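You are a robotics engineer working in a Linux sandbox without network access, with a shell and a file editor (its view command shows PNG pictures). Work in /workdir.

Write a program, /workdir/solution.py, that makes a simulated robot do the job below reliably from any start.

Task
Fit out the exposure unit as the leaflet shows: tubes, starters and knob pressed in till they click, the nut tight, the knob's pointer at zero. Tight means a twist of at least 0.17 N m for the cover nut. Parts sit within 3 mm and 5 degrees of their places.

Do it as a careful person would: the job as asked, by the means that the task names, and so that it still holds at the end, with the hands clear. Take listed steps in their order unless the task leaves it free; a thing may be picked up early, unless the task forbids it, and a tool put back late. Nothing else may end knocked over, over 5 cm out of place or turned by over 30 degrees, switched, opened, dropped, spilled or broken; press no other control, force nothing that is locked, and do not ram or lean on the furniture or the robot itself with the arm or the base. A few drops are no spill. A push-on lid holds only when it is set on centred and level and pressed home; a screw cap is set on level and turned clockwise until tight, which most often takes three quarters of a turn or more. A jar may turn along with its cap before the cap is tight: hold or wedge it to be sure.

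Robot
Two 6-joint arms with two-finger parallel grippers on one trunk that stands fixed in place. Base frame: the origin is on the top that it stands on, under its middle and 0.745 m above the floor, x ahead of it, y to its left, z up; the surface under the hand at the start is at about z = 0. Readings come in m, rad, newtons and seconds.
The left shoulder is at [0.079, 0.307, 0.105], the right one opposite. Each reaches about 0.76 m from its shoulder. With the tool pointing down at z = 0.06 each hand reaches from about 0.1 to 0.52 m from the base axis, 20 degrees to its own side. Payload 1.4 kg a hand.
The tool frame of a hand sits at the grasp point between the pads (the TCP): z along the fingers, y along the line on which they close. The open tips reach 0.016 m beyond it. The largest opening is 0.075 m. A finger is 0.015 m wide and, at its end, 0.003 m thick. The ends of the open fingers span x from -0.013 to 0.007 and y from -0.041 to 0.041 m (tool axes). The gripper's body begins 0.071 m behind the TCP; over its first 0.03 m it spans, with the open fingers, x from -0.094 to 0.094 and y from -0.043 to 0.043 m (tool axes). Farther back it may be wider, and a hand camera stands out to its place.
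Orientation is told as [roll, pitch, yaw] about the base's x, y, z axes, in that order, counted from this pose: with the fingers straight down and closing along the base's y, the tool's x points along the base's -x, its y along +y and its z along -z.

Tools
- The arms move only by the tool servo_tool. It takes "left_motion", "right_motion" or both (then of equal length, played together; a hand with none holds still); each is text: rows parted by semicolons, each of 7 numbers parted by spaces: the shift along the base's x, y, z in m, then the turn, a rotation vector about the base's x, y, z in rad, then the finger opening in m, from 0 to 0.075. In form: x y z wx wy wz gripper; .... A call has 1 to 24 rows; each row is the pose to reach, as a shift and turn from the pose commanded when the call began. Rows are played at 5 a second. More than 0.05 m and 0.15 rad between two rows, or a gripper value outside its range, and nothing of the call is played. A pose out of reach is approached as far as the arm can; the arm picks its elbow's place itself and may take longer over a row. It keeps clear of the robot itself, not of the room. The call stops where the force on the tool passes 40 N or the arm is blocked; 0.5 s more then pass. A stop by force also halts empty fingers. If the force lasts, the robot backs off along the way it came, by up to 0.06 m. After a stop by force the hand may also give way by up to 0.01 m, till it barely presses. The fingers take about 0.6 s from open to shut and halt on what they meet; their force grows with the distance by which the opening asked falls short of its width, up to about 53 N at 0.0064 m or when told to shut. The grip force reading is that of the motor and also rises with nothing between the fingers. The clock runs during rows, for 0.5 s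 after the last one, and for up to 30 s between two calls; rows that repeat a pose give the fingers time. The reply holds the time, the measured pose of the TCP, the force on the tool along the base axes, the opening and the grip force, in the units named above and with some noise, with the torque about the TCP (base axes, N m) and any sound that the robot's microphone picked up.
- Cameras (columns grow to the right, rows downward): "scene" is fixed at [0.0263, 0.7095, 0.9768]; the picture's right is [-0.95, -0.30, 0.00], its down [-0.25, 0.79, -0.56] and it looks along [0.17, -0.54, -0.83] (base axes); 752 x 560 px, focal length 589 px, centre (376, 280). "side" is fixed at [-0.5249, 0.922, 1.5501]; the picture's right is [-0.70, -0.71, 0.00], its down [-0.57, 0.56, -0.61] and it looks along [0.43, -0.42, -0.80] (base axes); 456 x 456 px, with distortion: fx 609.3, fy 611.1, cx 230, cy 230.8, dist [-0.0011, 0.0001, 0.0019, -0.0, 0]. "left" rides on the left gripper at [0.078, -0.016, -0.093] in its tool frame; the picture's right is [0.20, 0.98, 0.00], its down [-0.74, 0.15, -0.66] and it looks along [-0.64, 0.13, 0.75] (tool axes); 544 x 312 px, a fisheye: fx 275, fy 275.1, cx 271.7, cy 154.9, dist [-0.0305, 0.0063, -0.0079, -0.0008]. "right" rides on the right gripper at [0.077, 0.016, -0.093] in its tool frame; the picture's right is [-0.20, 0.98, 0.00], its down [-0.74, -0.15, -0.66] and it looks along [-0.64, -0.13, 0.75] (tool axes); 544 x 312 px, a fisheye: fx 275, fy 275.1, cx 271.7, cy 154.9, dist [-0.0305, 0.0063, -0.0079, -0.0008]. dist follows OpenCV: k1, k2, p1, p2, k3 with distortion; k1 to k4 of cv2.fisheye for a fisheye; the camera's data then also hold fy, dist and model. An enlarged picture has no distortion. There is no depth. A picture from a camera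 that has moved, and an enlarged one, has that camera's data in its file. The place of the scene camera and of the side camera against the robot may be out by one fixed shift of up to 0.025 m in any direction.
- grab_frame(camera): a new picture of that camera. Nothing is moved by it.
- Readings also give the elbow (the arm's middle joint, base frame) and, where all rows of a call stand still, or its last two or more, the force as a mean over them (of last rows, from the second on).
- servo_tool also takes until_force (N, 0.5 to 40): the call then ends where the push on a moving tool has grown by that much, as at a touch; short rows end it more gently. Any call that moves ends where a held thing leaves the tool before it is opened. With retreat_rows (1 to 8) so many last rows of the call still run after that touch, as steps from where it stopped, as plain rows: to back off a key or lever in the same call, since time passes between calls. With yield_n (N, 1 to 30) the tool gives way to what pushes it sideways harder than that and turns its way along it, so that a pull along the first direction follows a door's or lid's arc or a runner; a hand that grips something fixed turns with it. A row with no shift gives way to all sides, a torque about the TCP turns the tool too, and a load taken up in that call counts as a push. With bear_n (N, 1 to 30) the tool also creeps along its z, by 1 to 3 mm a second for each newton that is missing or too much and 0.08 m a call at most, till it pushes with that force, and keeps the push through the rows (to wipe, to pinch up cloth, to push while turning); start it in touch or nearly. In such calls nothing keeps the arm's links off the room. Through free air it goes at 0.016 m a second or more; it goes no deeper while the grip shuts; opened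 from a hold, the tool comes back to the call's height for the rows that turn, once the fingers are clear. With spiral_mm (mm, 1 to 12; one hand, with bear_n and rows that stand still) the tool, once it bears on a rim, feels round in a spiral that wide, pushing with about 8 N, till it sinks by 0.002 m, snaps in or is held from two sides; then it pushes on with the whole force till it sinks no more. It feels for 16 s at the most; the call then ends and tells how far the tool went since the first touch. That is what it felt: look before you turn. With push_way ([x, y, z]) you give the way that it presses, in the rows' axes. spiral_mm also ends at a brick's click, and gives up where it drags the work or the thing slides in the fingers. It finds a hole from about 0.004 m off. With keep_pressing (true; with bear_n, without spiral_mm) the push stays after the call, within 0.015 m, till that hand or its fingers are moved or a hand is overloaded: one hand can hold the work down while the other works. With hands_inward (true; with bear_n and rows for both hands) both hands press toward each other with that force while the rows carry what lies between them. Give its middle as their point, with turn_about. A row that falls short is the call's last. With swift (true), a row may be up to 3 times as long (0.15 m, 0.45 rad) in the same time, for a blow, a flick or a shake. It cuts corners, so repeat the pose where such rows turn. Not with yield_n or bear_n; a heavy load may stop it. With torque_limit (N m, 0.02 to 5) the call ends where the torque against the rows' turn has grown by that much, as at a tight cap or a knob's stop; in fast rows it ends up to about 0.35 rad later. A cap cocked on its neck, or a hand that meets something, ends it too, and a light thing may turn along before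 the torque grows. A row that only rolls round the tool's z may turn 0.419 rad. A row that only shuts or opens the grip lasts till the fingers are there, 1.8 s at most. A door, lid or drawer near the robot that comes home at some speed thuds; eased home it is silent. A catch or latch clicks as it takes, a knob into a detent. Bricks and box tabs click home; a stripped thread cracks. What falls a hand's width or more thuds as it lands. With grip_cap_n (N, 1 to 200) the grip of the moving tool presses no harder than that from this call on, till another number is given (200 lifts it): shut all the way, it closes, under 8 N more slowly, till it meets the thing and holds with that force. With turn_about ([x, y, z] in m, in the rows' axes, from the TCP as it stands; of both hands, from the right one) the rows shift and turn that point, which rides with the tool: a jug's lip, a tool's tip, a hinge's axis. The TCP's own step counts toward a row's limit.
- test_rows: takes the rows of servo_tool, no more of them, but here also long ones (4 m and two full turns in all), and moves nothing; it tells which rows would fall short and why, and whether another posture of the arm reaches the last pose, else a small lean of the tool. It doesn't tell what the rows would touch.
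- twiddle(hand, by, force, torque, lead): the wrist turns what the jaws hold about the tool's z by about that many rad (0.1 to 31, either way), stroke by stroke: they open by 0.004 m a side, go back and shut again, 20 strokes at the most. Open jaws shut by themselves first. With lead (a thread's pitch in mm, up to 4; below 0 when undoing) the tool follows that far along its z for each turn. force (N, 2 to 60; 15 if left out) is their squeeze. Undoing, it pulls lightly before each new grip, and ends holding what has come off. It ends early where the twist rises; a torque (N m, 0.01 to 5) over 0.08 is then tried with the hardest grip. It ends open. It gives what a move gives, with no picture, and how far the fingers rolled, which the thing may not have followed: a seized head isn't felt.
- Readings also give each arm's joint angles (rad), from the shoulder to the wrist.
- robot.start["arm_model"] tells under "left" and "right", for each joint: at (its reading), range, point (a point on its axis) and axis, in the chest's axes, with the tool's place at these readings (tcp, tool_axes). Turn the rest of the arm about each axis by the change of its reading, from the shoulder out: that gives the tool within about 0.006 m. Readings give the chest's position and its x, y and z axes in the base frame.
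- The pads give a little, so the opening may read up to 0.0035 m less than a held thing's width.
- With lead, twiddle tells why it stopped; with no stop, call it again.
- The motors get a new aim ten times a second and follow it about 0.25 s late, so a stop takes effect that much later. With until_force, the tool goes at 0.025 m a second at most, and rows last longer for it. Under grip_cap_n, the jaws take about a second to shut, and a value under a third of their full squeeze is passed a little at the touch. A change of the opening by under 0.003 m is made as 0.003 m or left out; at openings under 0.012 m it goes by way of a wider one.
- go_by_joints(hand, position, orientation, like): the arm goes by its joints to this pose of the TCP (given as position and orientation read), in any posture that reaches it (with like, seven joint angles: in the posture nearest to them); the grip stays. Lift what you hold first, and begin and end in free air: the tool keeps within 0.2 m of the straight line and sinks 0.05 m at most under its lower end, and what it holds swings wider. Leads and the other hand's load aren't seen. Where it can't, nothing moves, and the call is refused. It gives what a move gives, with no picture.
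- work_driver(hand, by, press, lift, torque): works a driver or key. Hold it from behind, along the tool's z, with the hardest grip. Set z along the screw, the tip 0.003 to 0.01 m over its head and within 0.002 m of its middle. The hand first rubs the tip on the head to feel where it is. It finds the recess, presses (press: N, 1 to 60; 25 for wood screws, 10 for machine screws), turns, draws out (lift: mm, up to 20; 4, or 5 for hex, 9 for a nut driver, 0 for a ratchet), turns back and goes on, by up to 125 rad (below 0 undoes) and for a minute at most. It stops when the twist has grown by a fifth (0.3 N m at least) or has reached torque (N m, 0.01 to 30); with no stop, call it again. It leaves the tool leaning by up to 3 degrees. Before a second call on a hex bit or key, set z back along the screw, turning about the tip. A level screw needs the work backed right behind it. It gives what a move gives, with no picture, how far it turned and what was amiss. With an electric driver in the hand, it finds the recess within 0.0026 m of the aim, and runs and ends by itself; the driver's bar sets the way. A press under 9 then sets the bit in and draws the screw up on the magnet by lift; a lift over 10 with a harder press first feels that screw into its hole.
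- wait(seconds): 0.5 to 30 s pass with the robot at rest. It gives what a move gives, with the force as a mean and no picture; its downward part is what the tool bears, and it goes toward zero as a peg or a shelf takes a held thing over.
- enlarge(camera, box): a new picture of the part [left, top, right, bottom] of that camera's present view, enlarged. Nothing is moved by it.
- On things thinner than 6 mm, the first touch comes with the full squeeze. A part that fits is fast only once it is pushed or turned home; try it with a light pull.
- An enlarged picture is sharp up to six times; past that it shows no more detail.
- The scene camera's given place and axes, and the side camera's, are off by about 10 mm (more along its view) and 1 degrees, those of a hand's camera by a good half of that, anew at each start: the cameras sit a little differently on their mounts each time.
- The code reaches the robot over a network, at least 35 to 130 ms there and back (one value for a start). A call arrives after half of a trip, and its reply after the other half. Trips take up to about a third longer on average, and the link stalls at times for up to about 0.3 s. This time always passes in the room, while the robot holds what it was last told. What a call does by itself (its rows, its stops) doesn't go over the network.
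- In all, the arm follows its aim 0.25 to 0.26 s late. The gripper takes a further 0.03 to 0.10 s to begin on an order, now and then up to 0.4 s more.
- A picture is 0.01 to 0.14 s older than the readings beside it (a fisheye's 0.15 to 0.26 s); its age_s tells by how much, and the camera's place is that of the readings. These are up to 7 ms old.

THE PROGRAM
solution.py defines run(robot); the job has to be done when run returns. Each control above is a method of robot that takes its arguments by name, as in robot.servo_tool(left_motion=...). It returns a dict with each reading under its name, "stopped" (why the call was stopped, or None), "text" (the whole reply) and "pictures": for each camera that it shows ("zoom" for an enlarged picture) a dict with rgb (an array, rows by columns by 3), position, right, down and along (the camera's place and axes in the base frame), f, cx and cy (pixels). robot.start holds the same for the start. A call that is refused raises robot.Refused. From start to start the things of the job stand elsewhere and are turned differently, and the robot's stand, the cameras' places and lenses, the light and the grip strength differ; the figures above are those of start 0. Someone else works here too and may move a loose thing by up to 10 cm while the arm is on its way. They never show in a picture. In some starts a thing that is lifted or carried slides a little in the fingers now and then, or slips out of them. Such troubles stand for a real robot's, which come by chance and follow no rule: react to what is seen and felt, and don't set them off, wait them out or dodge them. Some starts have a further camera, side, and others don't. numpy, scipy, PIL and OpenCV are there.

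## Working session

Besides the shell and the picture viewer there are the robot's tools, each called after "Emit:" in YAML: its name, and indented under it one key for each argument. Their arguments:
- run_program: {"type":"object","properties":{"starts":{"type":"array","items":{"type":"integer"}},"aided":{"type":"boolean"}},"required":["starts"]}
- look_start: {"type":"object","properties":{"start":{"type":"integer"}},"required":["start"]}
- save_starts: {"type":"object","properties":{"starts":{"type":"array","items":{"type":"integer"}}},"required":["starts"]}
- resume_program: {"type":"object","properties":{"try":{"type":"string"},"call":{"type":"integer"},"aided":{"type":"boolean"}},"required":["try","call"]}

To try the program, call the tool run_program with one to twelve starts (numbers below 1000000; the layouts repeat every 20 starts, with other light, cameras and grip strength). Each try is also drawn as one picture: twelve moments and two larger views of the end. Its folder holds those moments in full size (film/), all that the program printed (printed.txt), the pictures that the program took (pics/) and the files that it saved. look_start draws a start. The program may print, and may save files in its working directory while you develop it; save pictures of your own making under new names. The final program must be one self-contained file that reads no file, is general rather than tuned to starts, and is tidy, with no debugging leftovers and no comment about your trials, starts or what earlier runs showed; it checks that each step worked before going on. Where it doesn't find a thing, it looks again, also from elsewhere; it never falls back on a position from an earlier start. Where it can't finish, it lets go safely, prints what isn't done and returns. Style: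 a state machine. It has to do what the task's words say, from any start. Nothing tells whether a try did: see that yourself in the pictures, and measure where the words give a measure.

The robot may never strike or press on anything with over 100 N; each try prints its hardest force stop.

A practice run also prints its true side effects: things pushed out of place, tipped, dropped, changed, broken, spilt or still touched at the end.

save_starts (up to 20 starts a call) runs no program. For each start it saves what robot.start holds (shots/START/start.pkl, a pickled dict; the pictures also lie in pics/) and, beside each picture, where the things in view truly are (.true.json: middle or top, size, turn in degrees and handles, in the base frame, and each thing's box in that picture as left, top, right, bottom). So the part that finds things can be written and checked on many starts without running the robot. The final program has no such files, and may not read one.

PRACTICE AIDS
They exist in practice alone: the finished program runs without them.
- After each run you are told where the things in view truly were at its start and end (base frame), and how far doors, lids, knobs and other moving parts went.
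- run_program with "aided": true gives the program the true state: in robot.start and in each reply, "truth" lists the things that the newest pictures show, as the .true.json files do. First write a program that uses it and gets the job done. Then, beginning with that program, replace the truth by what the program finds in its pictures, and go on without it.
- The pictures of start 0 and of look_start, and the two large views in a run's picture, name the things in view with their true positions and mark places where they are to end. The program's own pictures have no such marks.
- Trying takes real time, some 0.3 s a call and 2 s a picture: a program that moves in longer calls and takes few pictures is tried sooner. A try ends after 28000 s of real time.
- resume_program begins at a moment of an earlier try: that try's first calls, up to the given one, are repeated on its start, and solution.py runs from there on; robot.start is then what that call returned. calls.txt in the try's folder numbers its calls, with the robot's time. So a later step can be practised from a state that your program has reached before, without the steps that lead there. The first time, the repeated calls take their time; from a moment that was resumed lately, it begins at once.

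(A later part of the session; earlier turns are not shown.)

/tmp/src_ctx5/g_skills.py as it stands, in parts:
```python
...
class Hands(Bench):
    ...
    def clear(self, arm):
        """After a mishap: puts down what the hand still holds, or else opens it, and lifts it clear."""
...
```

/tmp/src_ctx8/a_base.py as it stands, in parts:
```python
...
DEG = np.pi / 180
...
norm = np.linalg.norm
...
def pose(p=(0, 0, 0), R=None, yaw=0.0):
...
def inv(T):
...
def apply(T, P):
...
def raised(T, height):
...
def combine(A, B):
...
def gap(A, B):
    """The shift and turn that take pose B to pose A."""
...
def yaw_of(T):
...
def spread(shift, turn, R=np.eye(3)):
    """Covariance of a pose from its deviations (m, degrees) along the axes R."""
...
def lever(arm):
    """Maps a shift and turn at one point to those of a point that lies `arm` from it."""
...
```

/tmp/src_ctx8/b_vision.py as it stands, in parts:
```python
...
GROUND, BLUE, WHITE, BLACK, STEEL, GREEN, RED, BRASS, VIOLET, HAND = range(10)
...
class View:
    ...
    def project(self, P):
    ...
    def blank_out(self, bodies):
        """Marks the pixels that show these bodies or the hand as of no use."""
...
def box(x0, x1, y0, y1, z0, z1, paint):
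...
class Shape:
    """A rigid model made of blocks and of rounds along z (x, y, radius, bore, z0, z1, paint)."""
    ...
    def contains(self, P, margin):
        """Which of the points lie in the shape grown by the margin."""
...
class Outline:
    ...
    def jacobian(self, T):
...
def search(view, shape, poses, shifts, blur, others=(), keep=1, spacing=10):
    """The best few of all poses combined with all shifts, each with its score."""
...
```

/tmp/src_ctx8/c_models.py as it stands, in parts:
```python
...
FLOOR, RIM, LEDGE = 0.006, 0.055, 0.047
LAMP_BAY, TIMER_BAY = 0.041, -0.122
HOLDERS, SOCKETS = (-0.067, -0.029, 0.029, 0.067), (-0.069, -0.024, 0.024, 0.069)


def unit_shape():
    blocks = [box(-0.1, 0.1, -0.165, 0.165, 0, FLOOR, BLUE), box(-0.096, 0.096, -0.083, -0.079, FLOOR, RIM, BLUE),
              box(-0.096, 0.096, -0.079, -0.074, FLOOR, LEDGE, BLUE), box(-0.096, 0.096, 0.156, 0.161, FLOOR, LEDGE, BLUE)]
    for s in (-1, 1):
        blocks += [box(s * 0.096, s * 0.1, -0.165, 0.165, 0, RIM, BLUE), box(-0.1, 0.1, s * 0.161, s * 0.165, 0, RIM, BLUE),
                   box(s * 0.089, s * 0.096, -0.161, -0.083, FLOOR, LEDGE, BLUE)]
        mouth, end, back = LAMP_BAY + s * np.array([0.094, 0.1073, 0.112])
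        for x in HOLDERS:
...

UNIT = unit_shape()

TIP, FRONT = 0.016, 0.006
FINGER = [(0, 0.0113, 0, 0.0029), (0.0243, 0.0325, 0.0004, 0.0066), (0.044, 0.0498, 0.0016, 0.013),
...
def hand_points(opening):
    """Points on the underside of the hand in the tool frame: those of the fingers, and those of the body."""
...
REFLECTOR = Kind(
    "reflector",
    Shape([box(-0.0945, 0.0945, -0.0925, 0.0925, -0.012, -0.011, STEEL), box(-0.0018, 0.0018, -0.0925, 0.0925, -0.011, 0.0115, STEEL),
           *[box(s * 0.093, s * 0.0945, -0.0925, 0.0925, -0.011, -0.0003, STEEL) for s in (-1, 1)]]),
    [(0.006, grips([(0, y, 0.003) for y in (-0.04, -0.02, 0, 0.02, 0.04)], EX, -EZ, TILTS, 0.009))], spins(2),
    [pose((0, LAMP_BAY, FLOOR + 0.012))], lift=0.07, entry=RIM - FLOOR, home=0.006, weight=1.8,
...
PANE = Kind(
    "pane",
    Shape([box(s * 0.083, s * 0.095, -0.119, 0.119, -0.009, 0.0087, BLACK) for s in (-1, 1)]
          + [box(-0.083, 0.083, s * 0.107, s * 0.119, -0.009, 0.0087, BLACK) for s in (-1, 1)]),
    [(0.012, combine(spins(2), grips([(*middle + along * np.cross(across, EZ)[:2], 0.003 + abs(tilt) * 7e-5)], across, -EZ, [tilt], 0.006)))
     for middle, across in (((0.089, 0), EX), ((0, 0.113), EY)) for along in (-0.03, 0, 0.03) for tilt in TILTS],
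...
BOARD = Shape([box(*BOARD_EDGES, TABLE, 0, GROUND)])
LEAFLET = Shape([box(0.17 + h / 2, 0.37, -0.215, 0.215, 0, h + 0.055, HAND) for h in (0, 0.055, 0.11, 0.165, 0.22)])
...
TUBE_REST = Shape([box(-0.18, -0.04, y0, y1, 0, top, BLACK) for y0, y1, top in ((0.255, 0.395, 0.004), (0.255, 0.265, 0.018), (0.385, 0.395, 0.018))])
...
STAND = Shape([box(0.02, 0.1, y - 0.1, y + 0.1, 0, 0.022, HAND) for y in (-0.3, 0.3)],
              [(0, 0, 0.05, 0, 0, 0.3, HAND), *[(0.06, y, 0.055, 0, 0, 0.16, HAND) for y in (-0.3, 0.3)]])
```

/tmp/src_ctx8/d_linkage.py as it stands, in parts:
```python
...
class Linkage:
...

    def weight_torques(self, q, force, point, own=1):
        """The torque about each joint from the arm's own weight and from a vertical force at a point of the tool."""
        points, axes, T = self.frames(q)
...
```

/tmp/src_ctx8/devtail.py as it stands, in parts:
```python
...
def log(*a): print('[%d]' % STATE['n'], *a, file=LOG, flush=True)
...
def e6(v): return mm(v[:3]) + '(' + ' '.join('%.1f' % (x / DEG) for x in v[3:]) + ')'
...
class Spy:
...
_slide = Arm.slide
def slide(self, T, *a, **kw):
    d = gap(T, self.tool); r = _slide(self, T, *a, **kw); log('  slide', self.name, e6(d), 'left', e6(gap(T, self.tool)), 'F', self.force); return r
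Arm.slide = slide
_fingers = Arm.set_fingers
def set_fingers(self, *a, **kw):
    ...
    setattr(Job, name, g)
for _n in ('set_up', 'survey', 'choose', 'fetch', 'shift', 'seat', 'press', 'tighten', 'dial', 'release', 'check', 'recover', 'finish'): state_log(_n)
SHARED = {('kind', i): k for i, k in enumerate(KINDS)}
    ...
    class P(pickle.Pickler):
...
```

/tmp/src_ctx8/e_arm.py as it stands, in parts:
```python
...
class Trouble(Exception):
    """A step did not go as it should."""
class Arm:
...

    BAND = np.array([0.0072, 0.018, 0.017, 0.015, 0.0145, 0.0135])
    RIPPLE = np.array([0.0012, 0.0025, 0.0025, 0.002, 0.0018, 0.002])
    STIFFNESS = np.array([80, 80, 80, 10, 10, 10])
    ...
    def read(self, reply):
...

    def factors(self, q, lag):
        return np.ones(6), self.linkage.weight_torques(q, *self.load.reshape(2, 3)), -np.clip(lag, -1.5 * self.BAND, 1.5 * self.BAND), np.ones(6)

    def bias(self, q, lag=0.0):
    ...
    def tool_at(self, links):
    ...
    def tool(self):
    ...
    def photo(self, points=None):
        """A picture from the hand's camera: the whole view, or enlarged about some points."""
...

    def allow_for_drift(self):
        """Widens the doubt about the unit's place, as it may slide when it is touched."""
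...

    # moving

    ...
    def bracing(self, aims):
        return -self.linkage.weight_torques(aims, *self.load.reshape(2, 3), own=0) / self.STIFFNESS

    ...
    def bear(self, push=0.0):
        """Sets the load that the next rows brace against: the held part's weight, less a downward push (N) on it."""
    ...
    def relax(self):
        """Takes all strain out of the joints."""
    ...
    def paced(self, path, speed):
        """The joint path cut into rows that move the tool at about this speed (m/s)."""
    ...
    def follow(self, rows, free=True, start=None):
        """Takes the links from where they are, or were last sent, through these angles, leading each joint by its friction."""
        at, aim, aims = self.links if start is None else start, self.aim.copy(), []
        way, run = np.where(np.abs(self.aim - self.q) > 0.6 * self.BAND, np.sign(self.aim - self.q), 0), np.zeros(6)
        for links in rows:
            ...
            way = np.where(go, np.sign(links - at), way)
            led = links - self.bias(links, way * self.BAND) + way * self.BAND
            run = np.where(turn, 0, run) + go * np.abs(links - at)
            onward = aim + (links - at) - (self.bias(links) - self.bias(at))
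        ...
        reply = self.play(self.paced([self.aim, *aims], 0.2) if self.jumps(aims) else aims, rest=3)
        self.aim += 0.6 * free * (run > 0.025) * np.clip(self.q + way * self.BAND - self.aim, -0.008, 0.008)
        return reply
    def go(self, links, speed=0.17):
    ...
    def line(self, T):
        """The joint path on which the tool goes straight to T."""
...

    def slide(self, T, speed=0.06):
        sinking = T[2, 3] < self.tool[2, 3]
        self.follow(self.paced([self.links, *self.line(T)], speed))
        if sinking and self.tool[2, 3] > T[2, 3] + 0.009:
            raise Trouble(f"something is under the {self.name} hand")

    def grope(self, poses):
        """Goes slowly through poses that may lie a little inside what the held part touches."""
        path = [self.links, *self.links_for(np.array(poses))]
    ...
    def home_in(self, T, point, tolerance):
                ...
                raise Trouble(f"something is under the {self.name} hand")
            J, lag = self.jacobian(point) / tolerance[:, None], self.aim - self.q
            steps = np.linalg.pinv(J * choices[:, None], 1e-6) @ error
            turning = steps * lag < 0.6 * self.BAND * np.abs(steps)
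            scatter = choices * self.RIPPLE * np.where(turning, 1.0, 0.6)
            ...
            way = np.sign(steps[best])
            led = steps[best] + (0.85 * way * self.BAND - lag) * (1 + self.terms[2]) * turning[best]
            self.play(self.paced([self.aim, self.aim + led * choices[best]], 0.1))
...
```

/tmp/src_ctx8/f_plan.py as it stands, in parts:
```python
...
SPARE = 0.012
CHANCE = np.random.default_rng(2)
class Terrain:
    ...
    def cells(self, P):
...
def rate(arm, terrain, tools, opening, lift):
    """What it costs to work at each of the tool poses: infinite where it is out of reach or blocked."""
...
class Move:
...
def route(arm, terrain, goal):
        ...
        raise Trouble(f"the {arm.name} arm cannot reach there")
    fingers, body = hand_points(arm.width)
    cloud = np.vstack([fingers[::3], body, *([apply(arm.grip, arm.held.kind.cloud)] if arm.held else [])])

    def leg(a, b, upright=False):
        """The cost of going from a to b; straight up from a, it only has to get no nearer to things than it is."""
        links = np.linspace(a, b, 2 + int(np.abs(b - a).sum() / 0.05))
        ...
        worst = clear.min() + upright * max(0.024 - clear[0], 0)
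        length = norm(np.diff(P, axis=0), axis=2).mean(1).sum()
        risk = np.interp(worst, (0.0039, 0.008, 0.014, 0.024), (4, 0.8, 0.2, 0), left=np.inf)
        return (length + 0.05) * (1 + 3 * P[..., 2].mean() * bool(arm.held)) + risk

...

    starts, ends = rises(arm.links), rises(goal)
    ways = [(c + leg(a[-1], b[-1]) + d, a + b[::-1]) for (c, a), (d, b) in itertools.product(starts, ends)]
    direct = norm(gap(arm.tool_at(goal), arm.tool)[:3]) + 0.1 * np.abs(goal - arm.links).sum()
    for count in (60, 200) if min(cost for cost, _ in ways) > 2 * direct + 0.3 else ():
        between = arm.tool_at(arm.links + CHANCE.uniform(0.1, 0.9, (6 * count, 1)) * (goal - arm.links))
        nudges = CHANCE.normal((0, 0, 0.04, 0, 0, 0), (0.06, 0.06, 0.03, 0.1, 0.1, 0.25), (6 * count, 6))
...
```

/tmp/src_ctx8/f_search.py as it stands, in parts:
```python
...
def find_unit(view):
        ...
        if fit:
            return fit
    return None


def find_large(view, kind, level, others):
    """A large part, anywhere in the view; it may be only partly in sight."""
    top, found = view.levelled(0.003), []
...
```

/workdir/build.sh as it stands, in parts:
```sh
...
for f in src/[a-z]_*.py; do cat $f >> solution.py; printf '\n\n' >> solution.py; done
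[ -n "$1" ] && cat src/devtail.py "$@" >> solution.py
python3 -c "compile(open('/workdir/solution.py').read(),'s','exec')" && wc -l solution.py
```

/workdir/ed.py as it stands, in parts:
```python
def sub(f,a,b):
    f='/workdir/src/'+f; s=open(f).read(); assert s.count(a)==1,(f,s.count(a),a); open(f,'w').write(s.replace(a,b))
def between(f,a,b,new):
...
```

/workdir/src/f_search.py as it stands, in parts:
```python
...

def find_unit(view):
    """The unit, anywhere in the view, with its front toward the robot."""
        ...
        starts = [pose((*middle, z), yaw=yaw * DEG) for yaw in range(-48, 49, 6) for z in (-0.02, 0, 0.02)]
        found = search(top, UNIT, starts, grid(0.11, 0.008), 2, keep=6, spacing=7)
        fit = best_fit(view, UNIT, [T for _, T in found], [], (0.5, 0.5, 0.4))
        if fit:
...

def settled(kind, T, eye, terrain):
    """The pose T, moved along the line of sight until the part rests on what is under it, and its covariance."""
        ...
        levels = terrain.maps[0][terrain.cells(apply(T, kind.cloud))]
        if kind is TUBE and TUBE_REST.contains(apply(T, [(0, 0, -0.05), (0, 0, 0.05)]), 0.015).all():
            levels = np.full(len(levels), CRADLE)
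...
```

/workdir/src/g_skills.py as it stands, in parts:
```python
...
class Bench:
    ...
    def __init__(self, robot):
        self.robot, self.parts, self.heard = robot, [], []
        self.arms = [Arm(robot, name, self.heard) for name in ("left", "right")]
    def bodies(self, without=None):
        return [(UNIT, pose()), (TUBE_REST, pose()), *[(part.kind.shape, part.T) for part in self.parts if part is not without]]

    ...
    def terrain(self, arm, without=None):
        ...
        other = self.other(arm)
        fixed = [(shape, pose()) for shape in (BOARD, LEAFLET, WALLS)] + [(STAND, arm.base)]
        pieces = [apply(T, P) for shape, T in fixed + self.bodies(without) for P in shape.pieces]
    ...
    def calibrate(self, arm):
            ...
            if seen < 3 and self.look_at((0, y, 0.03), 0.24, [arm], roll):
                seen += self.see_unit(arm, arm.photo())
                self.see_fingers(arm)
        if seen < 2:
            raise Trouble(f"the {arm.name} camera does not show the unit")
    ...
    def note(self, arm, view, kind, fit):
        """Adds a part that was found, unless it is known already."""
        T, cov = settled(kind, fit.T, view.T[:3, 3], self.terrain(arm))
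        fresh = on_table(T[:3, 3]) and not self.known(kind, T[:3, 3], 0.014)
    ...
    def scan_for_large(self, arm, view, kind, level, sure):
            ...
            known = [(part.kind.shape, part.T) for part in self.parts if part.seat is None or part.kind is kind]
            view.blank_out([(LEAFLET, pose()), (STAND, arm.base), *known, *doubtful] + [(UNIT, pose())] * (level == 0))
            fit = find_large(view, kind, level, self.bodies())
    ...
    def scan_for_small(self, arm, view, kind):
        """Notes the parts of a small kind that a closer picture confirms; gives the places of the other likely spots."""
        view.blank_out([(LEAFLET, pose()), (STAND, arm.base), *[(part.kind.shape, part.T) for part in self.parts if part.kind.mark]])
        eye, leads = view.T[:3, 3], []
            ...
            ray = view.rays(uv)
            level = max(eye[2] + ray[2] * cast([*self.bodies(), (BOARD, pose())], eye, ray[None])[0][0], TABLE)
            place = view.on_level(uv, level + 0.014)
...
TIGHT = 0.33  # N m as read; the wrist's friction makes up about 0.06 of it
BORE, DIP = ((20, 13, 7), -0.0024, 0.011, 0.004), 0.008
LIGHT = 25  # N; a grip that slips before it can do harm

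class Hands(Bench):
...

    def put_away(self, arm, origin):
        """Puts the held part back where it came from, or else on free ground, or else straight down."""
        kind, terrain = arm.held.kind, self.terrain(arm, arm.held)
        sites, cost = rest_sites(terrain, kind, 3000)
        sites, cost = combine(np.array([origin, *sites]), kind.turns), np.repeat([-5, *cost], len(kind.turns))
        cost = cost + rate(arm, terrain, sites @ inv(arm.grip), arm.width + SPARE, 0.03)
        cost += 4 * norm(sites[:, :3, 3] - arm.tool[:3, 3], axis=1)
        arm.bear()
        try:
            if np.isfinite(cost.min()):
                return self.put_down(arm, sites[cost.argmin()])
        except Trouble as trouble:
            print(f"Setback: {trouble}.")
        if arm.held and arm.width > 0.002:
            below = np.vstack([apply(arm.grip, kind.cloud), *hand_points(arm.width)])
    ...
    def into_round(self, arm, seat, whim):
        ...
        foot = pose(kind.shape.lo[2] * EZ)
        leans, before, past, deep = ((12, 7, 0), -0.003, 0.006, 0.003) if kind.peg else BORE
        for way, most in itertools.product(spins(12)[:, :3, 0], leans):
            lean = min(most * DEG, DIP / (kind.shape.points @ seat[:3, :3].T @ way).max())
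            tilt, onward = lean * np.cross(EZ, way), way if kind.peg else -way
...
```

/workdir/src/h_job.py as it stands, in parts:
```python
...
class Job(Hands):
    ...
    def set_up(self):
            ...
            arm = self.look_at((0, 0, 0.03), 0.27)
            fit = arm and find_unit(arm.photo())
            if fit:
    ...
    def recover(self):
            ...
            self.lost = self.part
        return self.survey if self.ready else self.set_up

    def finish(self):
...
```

```bash
cd /workdir; cat > /tmp/e1.py <<'E'
import sys; sys.path.insert(0,'/workdir')
from ed import *
f='e_arm.py'
sub(f,'''    BAND = np.array([0.0072, 0.018, 0.017, 0.015, 0.0145, 0.0135])
''','''    FRICTION = np.array([(0.0072, 0.004, 0.004, 0.013, 0.0125, 0.013), (0, 0.00227, 0.0024, 0.0039, 0.02, 0)])
    PLAY = np.array([0.011, 0.04, 0.026, 0.022, 0.022, 0.02])
''')
sub(f,'''    def factors(self, q, lag):
        return np.ones(6), self.linkage.weight_torques(q, *self.load.reshape(2, 3)), -np.clip(lag, -1.5 * self.BAND, 1.5 * self.BAND), np.ones(6)
''','''    def torques(self, q, own=1.0):
        return self.linkage.weight_torques(q, *self.load.reshape(2, 3), own)

    def band(self, q):
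        """How far each motor trails its aim for friction, which grows with the load."""
        return self.FRICTION[0] + self.FRICTION[1] * np.abs(self.torques(q))

    def factors(self, q, lag):
        return np.ones(6), self.torques(q), -np.clip(lag, -self.PLAY, self.PLAY), np.ones(6)
''')
sub(f,"        return -self.linkage.weight_torques(aims, *self.load.reshape(2, 3), own=0) / self.STIFFNESS","        return -self.torques(aims, own=0.037) / self.STIFFNESS")
sub(f,"np.abs(self.aim - self.q) > 0.6 * self.BAND, np.sign","np.abs(self.aim - self.q) > 0.6 * self.band(self.q), np.sign")
sub(f,"            led = links - self.bias(links, way * self.BAND) + way * self.BAND\n","            lag = way * self.band(links)\n            led = links - self.bias(links, lag) + lag\n")
sub(f,"self.aim += 0.6 * free * (run > 0.025) * np.clip(self.q + way * self.BAND - self.aim, -0.008, 0.008)","self.aim += 0.3 * free * (run > 0.025) * np.clip(self.q + lag - self.aim, -0.008, 0.008)")
sub(f,"J, lag = self.jacobian(point) / tolerance[:, None], self.aim - self.q","J, lag, band = self.jacobian(point) / tolerance[:, None], self.aim - self.q, self.band(self.q)")
sub(f,"turning = steps * lag < 0.6 * self.BAND * np.abs(steps)","turning = steps * lag < 0.6 * band * np.abs(steps)")
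sub(f,"(0.85 * way * self.BAND - lag)","(0.85 * way * band - lag)")
between(f,"    def slide(self","    def grope(",'''    def slide(self, T, speed=0.06):
        """Takes the tool straight to T; raises Trouble if something keeps it from sinking or from rising."""
        way = np.sign(T[2, 3] - self.tool[2, 3])
        self.follow(self.paced([self.links, *self.line(T)], speed))
        if way * (T[2, 3] - self.tool[2, 3]) > 0.009:
            raise Trouble(f"something holds the {self.name} hand back")

''')
between(f,"    def allow_for_drift","    # moving",'''    def allow_for_drift(self, shift=0.001):
        """Widens the doubt about the unit's place, as it may slide when it is touched."""
        about = lever(self.base[:3, 3])
        self.cov[24:30, 24:30] += about @ spread((shift, shift, 0), (0, 0, 400 * shift)) @ about.T

''')
sub('d_linkage.py','def weight_torques(self, q, force, point, own=1):\n        """The torque about each joint from the arm\'s own weight and from a vertical force at a point of the tool."""','def weight_torques(self, q, force, point, own):\n        """The torque about each joint from a share of the arm\'s own weight and from a vertical force at a point of the tool."""')
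f='c_models.py'
sub(f,"[(0, 0, 0.05, 0, 0, 0.3, HAND),","[(0, 0, 0.065, 0, 0, 0.3, HAND),")
sub(f,'''def unit_shape():
    blocks = [box(-0.1, 0.1, -0.165, 0.165, 0, FLOOR, BLUE), box(-0.096, 0.096, -0.083, -0.079, FLOOR, RIM, BLUE),
              box(-0.096, 0.096, -0.079, -0.074, FLOOR, LEDGE, BLUE), box(-0.096, 0.096, 0.156, 0.161, FLOOR, LEDGE, BLUE)]
    for s in (-1, 1):
        blocks += [box(s * 0.096, s * 0.1, -0.165, 0.165, 0, RIM, BLUE), box(-0.1, 0.1, s * 0.161, s * 0.165, 0, RIM, BLUE),
                   box(s * 0.089, s * 0.096, -0.161, -0.083, FLOOR, LEDGE, BLUE)]
''','''SIDES = [*[box(s * 0.096, s * 0.1, -0.165, 0.165, 0, RIM, BLUE) for s in (-1, 1)],
         *[box(-0.1, 0.1, s * 0.161, s * 0.165, 0, RIM, BLUE) for s in (-1, 1)], box(-0.096, 0.096, -0.083, -0.079, FLOOR, RIM, BLUE)]


def unit_shape():
    blocks = [*SIDES, box(-0.1, 0.1, -0.165, 0.165, 0, FLOOR, BLUE),
              box(-0.096, 0.096, -0.079, -0.074, FLOOR, LEDGE, BLUE), box(-0.096, 0.096, 0.156, 0.161, FLOOR, LEDGE, BLUE)]
    for s in (-1, 1):
        blocks.append(box(s * 0.089, s * 0.096, -0.161, -0.083, FLOOR, LEDGE, BLUE))
''')
sub(f,"HOLDERS, SOCKETS = (-0.067, -0.029, 0.029, 0.067), (-0.069, -0.024, 0.024, 0.069)\n\n\nSIDES","HOLDERS, SOCKETS = (-0.067, -0.029, 0.029, 0.067), (-0.069, -0.024, 0.024, 0.069)\nSIDES")
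sub(f,"UNIT = unit_shape()\n","UNIT = unit_shape()\nSHELL = Shape([*SIDES, box(-0.096, 0.096, -0.161, 0.161, 0, LEDGE, HAND)])  # what shows of the unit whatever is in it\n")
f='f_search.py'
sub(f,"def find_unit(view):","def find_unit(view, shape):")
sub(f,"found = search(top, UNIT, starts,","found = search(top, shape, starts,")
sub(f,"best_fit(view, UNIT, [T","best_fit(view, shape, [T")
sub(f,"def settled(kind, T, eye, terrain):","def settled(kind, T, eye, terrain, board):")
sub(f,"TUBE_REST.contains(apply(T, [","TUBE_REST.contains(apply(inv(board) @ T, [")
f='f_plan.py'
sub(f,'''    def leg(a, b, upright=False):
        """The cost of going from a to b; straight up from a, it only has to get no nearer to things than it is."""''','''    def leg(a, b, upright=False):
        """The cost of going from a to b; straight up from a, or out of a tight spot, it only has to get no nearer to things."""''')
sub(f,'''(4, 0.8, 0.2, 0), left=np.inf)
        return (length''','''(4, 0.8, 0.2, 0), left=9 if way_out else np.inf)
        return (length''')
sub(f,'''        length = norm(np.diff(P''','''        way_out = a is here and clear.min() > clear[0] - 0.001 and clear[-1] > 0.004
        length = norm(np.diff(P''')
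sub(f,"    fingers, body = hand_points(arm.width)\n    cloud","    here, (fingers, body) = arm.links, hand_points(arm.width)\n    cloud")
sub(f,"starts, ends = rises(arm.links), rises(goal)","starts, ends = rises(here), rises(goal)")
sub(f,"0.1 * np.abs(goal - arm.links).sum()","0.1 * np.abs(goal - here).sum()")
sub(f,"arm.tool_at(arm.links + CHANCE.uniform(0.1, 0.9, (6 * count, 1)) * (goal - arm.links))","arm.tool_at(here + CHANCE.uniform(0.1, 0.9, (6 * count, 1)) * (goal - here))")
f='g_skills.py'
sub(f,"self.robot, self.parts, self.heard = robot, [], []","self.robot, self.board, self.parts, self.heard = robot, pose(), [], []")
sub(f,"(TUBE_REST, pose()), *[","(TUBE_REST, self.board), *[")
sub(f,"fixed = [(shape, pose()) for shape","fixed = [(shape, self.board) for shape")
sub(f,"view.blank_out([(LEAFLET, pose()), (STAND, arm.base), *known","view.blank_out([(LEAFLET, self.board), (STAND, arm.base), *known")
sub(f,"view.blank_out([(LEAFLET, pose()), (STAND, arm.base), *[(part","view.blank_out([(LEAFLET, self.board), (STAND, arm.base), *[(part")
sub(f,"(BOARD, pose())], eye","(BOARD, self.board)], eye")
sub(f,"view.T[:3, 3], self.terrain(arm))","view.T[:3, 3], self.terrain(arm), self.board)")
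sub(f,"BORE, DIP = ((20, 13, 7), -0.0024, 0.011, 0.004), 0.008\n","")
sub(f,"((12, 7, 0), -0.003, 0.006, 0.003) if kind.peg else BORE","((12, 7, 0), -0.003, 0.006, 0.003) if kind.peg else ((20, 13, 7), -0.0015, 0.008, 0.007)")
sub(f,"most * DEG, DIP / (","most * DEG, 0.008 / (")
between(f,"    def put_away(","        try:\n",'''    def put_away(self, arm, origin):
        """Puts the held part on free ground or back where it came from, or else straight down; one that is fast stays."""
        kind, terrain = arm.held.kind, self.terrain(arm, arm.held)
        arm.bear()
        arm.relax()
        higher = lifted(arm, arm.links, 0.02)
        arm.go(higher, 0.04)
        if arm.tool[2, 3] < arm.tool_at(higher)[2, 3] - 0.012:
            return self.let_go(arm)
        sites, cost = rest_sites(terrain, kind, 3000)
        sites, cost = combine(np.array([origin, *sites]), kind.turns), np.repeat([2 if kind.mark else -5, *cost], len(kind.turns))
        cost = cost + rate(arm, terrain, sites @ inv(arm.grip), arm.width + SPARE, 0.03)
        cost += 4 * norm(sites[:, :3, 3] - arm.tool[:3, 3], axis=1)
''')
sub(f,'''        self.see_unit(arm, arm.photo())
        self.check_hold(arm, move, corners)
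        seat =''','''        if not self.see_unit(arm, arm.photo()) and kind not in (REFLECTOR, PANE):
            raise Trouble("the unit is not where it was")
        self.check_hold(arm, move, corners)
        seat =''')
sub(f,'''        self.see_unit(arm, arm.photo())
        arm.slide(tool)''','''        if not self.see_unit(arm, arm.photo()):
            raise Trouble("the unit is not where it was")
        arm.slide(tool)''')
f='h_job.py'
sub(f,"find_unit(arm.photo())","find_unit(arm.photo(), UNIT)")
sub(f,"        return self.survey if self.ready else self.set_up\n",'''        return self.take_bearings if self.ready else self.set_up

    def take_bearings(self):
        """Makes sure where the unit stands; if it has been moved, the world frame goes with it."""
        arm = self.look_at((0, 0, 0.03), 0.27, roll=CHANCE.uniform(-1, 1))
        if arm and not self.see_unit(arm, arm.photo()):
            fit = find_unit(arm.photo(), SHELL)
            if not fit:
                raise Trouble("the unit was not found")
            back = inv(pose(fit.T[:3, 3] * (1, 1, 0), yaw=yaw_of(fit.T)))
            self.board = back @ self.board
            for part in self.parts:
                part.T = back @ part.T if part.seat is None else part.T
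            for each in self.arms:
                each.base = back @ each.base
                each.allow_for_drift(0.003)
            self.see_unit(arm, arm.photo())
        return self.survey
''')
sub('devtail.py',"'check', 'recover', 'finish'): state_log","'check', 'recover', 'take_bearings', 'finish'): state_log")
sub('devtail.py',"d = gap(T, self.tool); r = _slide(self, T, *a, **kw); log('  slide', self.name, e6(d), 'left', e6(gap(T, self.tool)), 'F', self.force); return r",
"d = gap(T, self.tool)\n    try: return _slide(self, T, *a, **kw)\n    finally: log('  slide', self.name, e6(d), 'left', e6(gap(T, self.tool)), 'F', self.force)")
E
python3 /tmp/e1.py && grep -n "BAND" src/*.py; grep -n "^BLUE\|HAND\b.*=.*range\|= range" src/b_vision.py; grep -n "class Shape" -A60 src/b_vision.py | head -130
```

```text
3:GROUND, BLUE, WHITE, BLACK, STEEL, GREEN, RED, BRASS, VIOLET, HAND = range(10)
112:class Shape:
113-    """A rigid model made of blocks and of rounds along z (x, y, radius, bore, z0, z1, paint)."""
114-
115-    FACES = np.array([(0, 1, 2), (4, 6, 5), (0, 4, 1), (2, 3, 6), (0, 2, 4), (1, 5, 3)])
116-    EDGES = np.array([(a, a | bit) for a in range(8) for bit in (1, 2, 4) if not a & bit])
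117-
118-    def __init__(self, blocks=(), rounds=()):
119-        self.corners = np.array([corners for corners, _ in blocks], float).reshape(-1, 8, 3)
120-        self.paints = np.array([paint for _, paint in blocks], int)
121-        self.rounds = np.array(rounds, float).reshape(-1, 7)
122-        a, b, c = (self.corners[:, self.FACES[:, k]] for k in range(3))
123-        self.normals = unit(np.cross(b - a, c - a))
124-        self.offsets = (self.normals * a).sum(2)
125-        self.points = self.edges(np.zeros(3), lambda at: np.full(len(at), 0.004))[0]
126-        self.lo, self.hi = self.points.min(0), self.points.max(0)
127-        ring = spins(12)[:, :3, 0]
128-        self.pieces = [*self.corners, *[np.vstack([(x, y, z) + r * ring for z in zs]) for x, y, r, _, *zs, _ in self.rounds]]
129-
130-    def contains(self, P, margin):
131-        """Which of the points lie in the shape grown by the margin."""
132-        x, y, r, _, z0, z1, _ = self.rounds.T
133-        in_block = (np.einsum("...i,kfi->...kf", P, self.normals) < self.offsets + margin).all(-1).any(-1)
134-        X, Y, Z = np.moveaxis(P[..., None], -2, 0)
135-        return in_block | ((np.hypot(X - x, Y - y) < r + margin) & (Z > z0 - margin) & (Z < z1 + margin)).any(-1)
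136-
137-    @staticmethod
138-    def passing(eye, d, centres, radii):
139-        """The pairs of a ray and a ball that it passes through."""
140-        to = centres - eye
141-        return np.nonzero((to ** 2).sum(1) - (d @ to.T) ** 2 < radii ** 2)
142-
143-    def block_hits(self, eye, d):
144-        centres = self.corners.mean(1)
145-        ray, k = self.passing(eye, d, centres, norm(self.corners - centres[:, None], axis=2).max(1))
146-        rate = np.einsum("pfi,pi->pf", self.normals[k], d[ray])
147-        t = (self.offsets - self.normals @ eye)[k] / np.where(rate == 0, 1e-12, rate)
148-        enter = np.where(rate < 0, t, -np.inf)
149-        hit = enter.max(1) <= np.where(rate < 0, np.inf, t).min(1)
150-        ray, k, enter = ray[hit], k[hit], enter[hit]
151-        yield ray, enter.max(1), self.paints[k], self.normals[k, enter.argmax(1)]
152-
153-    def round_hits(self, eye, d):
154-        x, y, r, _, z0, z1, _ = self.rounds.T
155-        ray, k = self.passing(eye, d, np.c_[x, y, (z0 + z1) / 2], np.hypot(r, (z1 - z0) / 2))
156-        x, y, r, bore, z0, z1, paint = self.rounds[k].T
157-        flat, rise, e = d[ray] * (1, 1, 0), d[ray, 2] + 1e-12, np.c_[eye[0] - x, eye[1] - y, 0 * x]
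158-        a, b = (flat ** 2).sum(1) + 1e-12, (flat * e).sum(1)
159-        for radius, side in ((r, 1), (bore, -1)):
160-            root = b * b - a * ((e * e).sum(1) - radius ** 2)
161-            t = (-b - side * np.sqrt(np.abs(root))) / a
162-            hit = (root > 0) & (eye[2] + t * rise > z0) & (eye[2] + t * rise < z1)
163-            yield ray[hit], t[hit], paint[hit], side * unit(e + t[:, None] * flat)[hit]
164-        t = (np.where(rise < 0, z1, z0) - eye[2]) / rise
165-        off = norm(e + t[:, None] * flat, axis=1)
166-        hit = (off < r) & (off >= bore)
167-        yield ray[hit], t[hit], paint[hit], -np.sign(rise[hit])[:, None] * EZ
168-
169-    def hits(self, eye, d):
170-        """All that the rays d from eye meet: the ray's number, depth, paint and surface normal."""
171-        if len(self.corners):
172-            yield from self.block_hits(eye, d)
```

```bash
cd /workdir; cat > /tmp/t1.py <<'E'
exec(open('/workdir/ck.py').read())
rng=np.random.default_rng(0)
for run in ('runs/013_start4','runs/013_start6','runs/013_start7'):
    cks=sorted(glob.glob(run+'/ck_*check.pkl'))
    for ck in cks[::3]+cks[-1:]:
        job,name,st=load_ck(ck); n=[f for f in frames(run) if f>st['n']][0]
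        a,v=view_at(run,n,job)
        off=pose((*rng.uniform(-.06,.06,2),0),yaw=rng.uniform(-.3,.3))
        v.T=off@v.T; v.cover=[(s,off@T) for s,T in v.cover]
        t=time.time(); fit=find_unit(v,SHELL)
        print(run,n,job.part.kind.name,'%.1fs'%(time.time()-t),fit and (np.round(gap(fit.T,off)*(1000,1000,1000,57,57,57),1),round(fit.support,2),round(fit.shown,2)))
E
python3 /tmp/t1.py
```

```text
runs/013_start4 180 reflector 0.1s None
runs/013_start4 271 tube 0.9s (array([-0.5,  0.7, -0.1, -0.2, -0. , -0.1]), 0.79, np.float64(0.48))
runs/013_start4 425 starter 1.0s (array([35.9, -0.1, -3.3, -1.4,  8.1, -2.5]), 0.54, np.float64(0.65))
runs/013_start4 572 timer cover 0.9s None
runs/013_start4 817 pane 0.0s None
runs/013_start4 817 pane 0.0s None
runs/013_start6 185 reflector 1.6s None
runs/013_start6 284 tube 0.9s (array([ 0.2, -5.2,  2.2,  0. , -2.1, -0. ]), 0.83, np.float64(0.44))
runs/013_start6 426 starter 1.8s None
runs/013_start6 577 timer cover 0.9s (array([-0.3,  0.9,  0.7,  0.3, -0. ,  0.3]), 0.73, np.float64(0.48))
runs/013_start6 781 pane 0.0s None
runs/013_start6 781 pane 0.0s None
runs/013_start7 111 reflector 0.1s None
runs/013_start7 202 tube 0.9s (array([ 0.1, 12.7,  1. , -0.4, -2.7, -0.1]), 0.78, np.float64(0.42))
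runs/013_start7 318 starter 1.8s None
runs/013_start7 536 timer cover 0.9s None
runs/013_start7 815 pane 0.1s None
runs/013_start7 815 pane 0.1s None
```

```bash
cd /workdir; cat > /tmp/t2.py <<'E'
exec(open('/workdir/ck.py').read())
rng=np.random.default_rng(0)
for run,lo in (('runs/013_start12',600),('runs/013_start19',250),('runs/014_start29',480),('runs/013_start6',0)):
    cks=sorted(glob.glob(run+'/ck_*.pkl')); k=0
    job,name,st=load_ck(cks[-1])
    for n in frames(run):
        if n<lo: continue
        try: a,v=view_at(run,n,job)
        except Exception as e: continue
        c=v.project(np.array([0,0,0.03]))
        if norm(c-v.size/2)>110 or v.T[2,3]<0.22: continue
        off=pose((*rng.uniform(-.06,.06,2),0),yaw=rng.uniform(-.3,.3))
        v.T=off@v.T; v.cover=[(s,off@T) for s,T in v.cover]
        t=time.time(); fit=find_unit(v,SHELL); k+=1
        print(run,n,'%.1fs'%(time.time()-t),fit and (np.round(gap(fit.T,off)*(1000,1000,1000,57,57,57),1),round(fit.support,2),round(fit.shown,2)))
        if k>4: break
E
python3 /tmp/t2.py
```

```text
runs/013_start12 658 1.4s (array([-0.2,  0.2,  0.6,  0. , -0. ,  0.1]), 0.62, np.float64(0.9))
runs/013_start12 714 0.9s (array([ 0.5,  0.1, -0.4, -0. , -0.3, -0.1]), 0.62, np.float64(0.89))
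runs/013_start12 716 1.0s (array([-1.7, -0.4, -0.2, -0.1, -0. ,  0.1]), 0.62, np.float64(0.94))
runs/013_start12 768 1.0s (array([-0.1, -0.1,  0.6, -0.1, -0.1,  0.1]), 0.66, np.float64(0.76))
runs/013_start12 776 0.5s None
runs/013_start19 377 1.4s (array([-0.6, -1. ,  1.8,  0.3, -0.1, -0.5]), 0.74, np.float64(0.53))
runs/013_start19 458 1.0s (array([-0.2,  0.4,  0. , -0.2, -0.1, -0.3]), 0.64, np.float64(0.8))
runs/013_start19 460 1.0s (array([-1.8, -0.5,  0.1,  0.2, -0. ,  0.1]), 0.69, np.float64(0.94))
runs/013_start19 561 0.4s (array([1322.3,  770.8,    3.6,    4.3,   17.6,  -72.8]), 0.55, np.float64(1.0))
runs/013_start19 682 1.3s (array([ 4.5,  5.9, -3.2,  0.6, -2.9,  0.1]), 0.66, np.float64(0.87))
runs/013_start6 6 1.1s (array([-0.6, -1. , -1.1, -0.4, -0.3, -0.1]), 0.86, np.float64(0.81))
runs/013_start6 11 1.1s (array([-0.8,  1.1, -0.7,  0.4,  2.4, -0.1]), 0.85, np.float64(0.76))
runs/013_start6 29 1.2s (array([ 0.2,  0.6,  0.3,  0.1,  0.2, -0.1]), 0.83, np.float64(0.76))
runs/013_start6 57 1.2s (array([-0.3,  1.4, -1.1,  1.1, -0.2,  0.2]), 0.72, np.float64(0.61))
```

```bash
cd /workdir; python3 - <<'E'
from ed import *
sub('f_search.py','''        if fit:
            return fit
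    return None


def find_large''','''        if fit and on_table(fit.T[:3, 3]) and fit.T[2, 2] > np.cos(7 * DEG):
            return fit
    return None


def find_large''')
E
cat tr.py | head -50; (time BIG=1 python3 tr.py 5 15 8 2>&1 | tail -40)
```

```text
exec(open('/workdir/tp.py').read().split("if __name__")[0])
SKIP=[STARTER,TUBE] if os.environ.get('BIG') else []
for n in map(int,sys.argv[1:]):
    U,parts=truth_parts(json.load(open(f'/workdir/shots/{n}/pics/000_scene.true.json'))['things'])
    b=Job(Fake(n)); b.parts=[Part(k,T,KNOWN) for k,T in parts]
    def put(a,links): a.q=links-a.bias(links); a.q=links-a.bias(a.q); a.aim=a.q.copy()
    for a in b.arms: a.base=pose(-U); put(a,a.parked)
    line='%2d'%n
    for kind in KINDS:
        if kind in SKIP:
            for part,s in zip([p for p in b.parts if p.kind is kind],kind.seats): part.T=s; part.seat=s
            continue
        line+=' | '+kind.name[:3]
        for part in [p for p in b.parts if p.kind is kind]:
            line+=' '
            for step in range(4):
                try:
                    m=Move(b.arms,[b.terrain(a,part) for a in b.arms],kind,kind.tidy(part.T),[s for s in kind.seats if not any(p.seat is s for p in b.parts)])
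                    a=m.arm; put(b.other(a),b.other(a).parked); line+=a.name[0].upper()
                    g=a.links_for(raised(m.start@m.grip,0.05)); w=route(a,b.terrain(a),g)
                    put(a,a.links_for(raised(m.start@m.grip,0.04))); a.held=part; a.grip=inv(m.grip); a.width=m.width
                    g=a.links_for(raised(m.end,kind.lift-kind.drop if m.seat is not None else .03)@m.grip); w=route(a,b.terrain(a,part),g)
                    hi=max(a.tool_at(np.linspace(p,q,9))[:,2,3].max() for p,q in zip([a.links]+w,w))
                    line+='%d/%d/%.0f'%(hi*100,len(w),1000*min(b.terrain(a,part).clearance(apply_all(a.tool_at(np.linspace(p,q,20)),apply(a.grip,kind.cloud))).min() for p,q in zip([a.links]+w,w))); put(a,g); a.held=None
                except Trouble as e: line+='!!'+str(e)[-14:]; a.held=None; part.T=kind.seats[0]; break
                part.T=m.end
                if m.seat is not None: part.seat=m.seat; part.T=raised(m.end,-kind.drop); break
                if kind.round and m.end[2,2]>0.9: part.T=kind.resting(np.eye(3),*m.end[:2,3],0 if (m.end[0,3]>-0.195 and abs(m.end[1,3])<0.47) else TABLE)
    print(line,flush=True)
 5 | ref R8/2/8L21/3/18 | tim L12/3/8 | nut R8/3/18L12/2/14 | kno L11/2/15 | pan L11/2/20
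15 | ref R8/2/14L18/3/14 | tim L12/3/8 | nut R5/1/24R10/3/24L12/2/14 | kno L11/2/15 | pan L10/2/-15
 8 | ref R17/2/8L10/2/8 | tim R12/3/8 | nut L14/2/14 | kno R12/2/15 | pan L13/3/14
real	0m22.054s
user	0m21.917s
sys	0m0.660s
```

```bash
cd /workdir; cat > /tmp/t3.py <<'E'
exec(open('/workdir/tp.py').read().split("if __name__")[0])
for n in range(20):
    U,parts=truth_parts(json.load(open(f'/workdir/shots/{n}/pics/000_scene.true.json'))['things'])
    b=Job(Fake(n)); b.parts=[Part(k,T,KNOWN) for k,T in parts]
    for a in b.arms: a.base=pose(-U)
    out=[]
    for p in b.parts:
        if p.kind in (PANE,REFLECTOR):
            t=b.terrain(b.arms[0],p); P=apply(raised(p.T,0.04),p.kind.cloud); h=P[:,2]-t.maps[0.002][t.cells(P)]
            out.append('%s %s yaw %.0f min %.3f at %s'%(p.kind.name,np.round(p.T[:2,3],3),yaw_of(p.T)/DEG,h.min(),np.round(P[h.argmin(),:2],3)))
    print(n,out)
E
python3 /tmp/t3.py
```

```text
0 ['reflector [ 0.142 -0.4  ] yaw -16 min 0.040 at [ 0.028 -0.463]', 'pane [0.176 0.364] yaw 3 min 0.040 at [0.087 0.242]']
1 ['reflector [ 0.099 -0.436] yaw 45 min -0.408 at [-0.023 -0.447]', 'pane [0.101 0.402] yaw -167 min 0.040 at [0.183 0.471]']
2 ['reflector [ 0.088 -0.426] yaw 70 min 0.040 at [-0.026 -0.47 ]', 'pane [0.161 0.377] yaw 32 min 0.040 at [0.142 0.227]']
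3 ['reflector [ 0.07  -0.405] yaw 36 min 0.040 at [-0.001 -0.469]', 'pane [0.123 0.396] yaw 21 min 0.040 at [0.076 0.253]']
4 ['reflector [ 0.158 -0.367] yaw -3 min 0.040 at [ 0.061 -0.455]', 'pane [0.082 0.336] yaw 0 min -0.015 at [0.167 0.217]']
5 ['reflector [ 0.085 -0.392] yaw 75 min 0.040 at [ 0.016 -0.471]', 'pane [0.154 0.397] yaw -16 min 0.040 at [0.03  0.311]']
6 ['reflector [ 0.122 -0.417] yaw 144 min 0.040 at [ 0.251 -0.397]', 'pane [0.109 0.365] yaw 86 min 0.040 at [0.219 0.262]']
7 ['reflector [ 0.105 -0.409] yaw -120 min 0.040 at [ 0.071 -0.283]', 'pane [0.117 0.379] yaw -73 min 0.040 at [-0.023  0.436]']
8 ['reflector [ 0.087 -0.433] yaw -18 min 0.040 at [-0.023 -0.467]', 'pane [0.164 0.384] yaw -31 min 0.040 at [0.022 0.333]']
9 ['reflector [ 0.123 -0.384] yaw -7 min 0.040 at [ 0.02  -0.465]', 'pane [0.126 0.401] yaw -76 min 0.040 at [-0.01   0.465]']
10 ['reflector [ 0.111 -0.369] yaw 180 min 0.040 at [ 0.203 -0.276]', 'pane [0.128 0.419] yaw 31 min 0.040 at [0.107 0.27 ]']
11 ['reflector [ 0.143 -0.405] yaw 107 min 0.040 at [ 0.258 -0.466]', 'pane [0.169 0.363] yaw 180 min 0.040 at [0.264 0.468]']
12 ['reflector [ 0.059 -0.4  ] yaw -6 min -0.408 at [-0.041 -0.448]', 'pane [0.127 0.41 ] yaw 67 min 0.040 at [0.198 0.277]']
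13 ['reflector [ 0.155 -0.379] yaw -89 min 0.040 at [ 0.061 -0.288]', 'pane [0.141 0.372] yaw 76 min 0.040 at [0.232 0.252]']
14 ['reflector [ 0.11  -0.395] yaw 151 min 0.040 at [ 0.236 -0.359]', 'pane [0.11  0.386] yaw 159 min 0.040 at [0.241 0.461]']
15 ['reflector [ 0.078 -0.434] yaw -176 min 0.040 at [ 0.164 -0.335]', 'pane [0.082 0.336] yaw 0 min -0.015 at [0.167 0.217]']
16 ['reflector [ 0.103 -0.45 ] yaw -178 min 0.040 at [ 0.192 -0.354]', 'pane [0.135 0.36 ] yaw -1 min 0.040 at [0.038 0.245]']
17 ['reflector [ 0.105 -0.437] yaw -125 min 0.040 at [ 0.082 -0.308]', 'pane [0.082 0.336] yaw 0 min -0.015 at [0.167 0.217]']
18 ['reflector [ 0.101 -0.445] yaw 26 min -0.408 at [-0.022 -0.409]', 'pane [0.082 0.336] yaw 0 min -0.015 at [0.167 0.217]']
19 ['reflector [ 0.083 -0.446] yaw 178 min 0.040 at [ 0.179 -0.357]', 'pane [0.124 0.401] yaw 18 min 0.040 at [0.07 0.26]']
```

```bash
cd /workdir; ./build.sh /dev/null; (nohup sh -c 'while true; do echo $(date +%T) $(free -m | sed -n 2p); sleep 10; done' > /tmp/mem.log 2>&1 &)
```

```text
2096 solution.py
```

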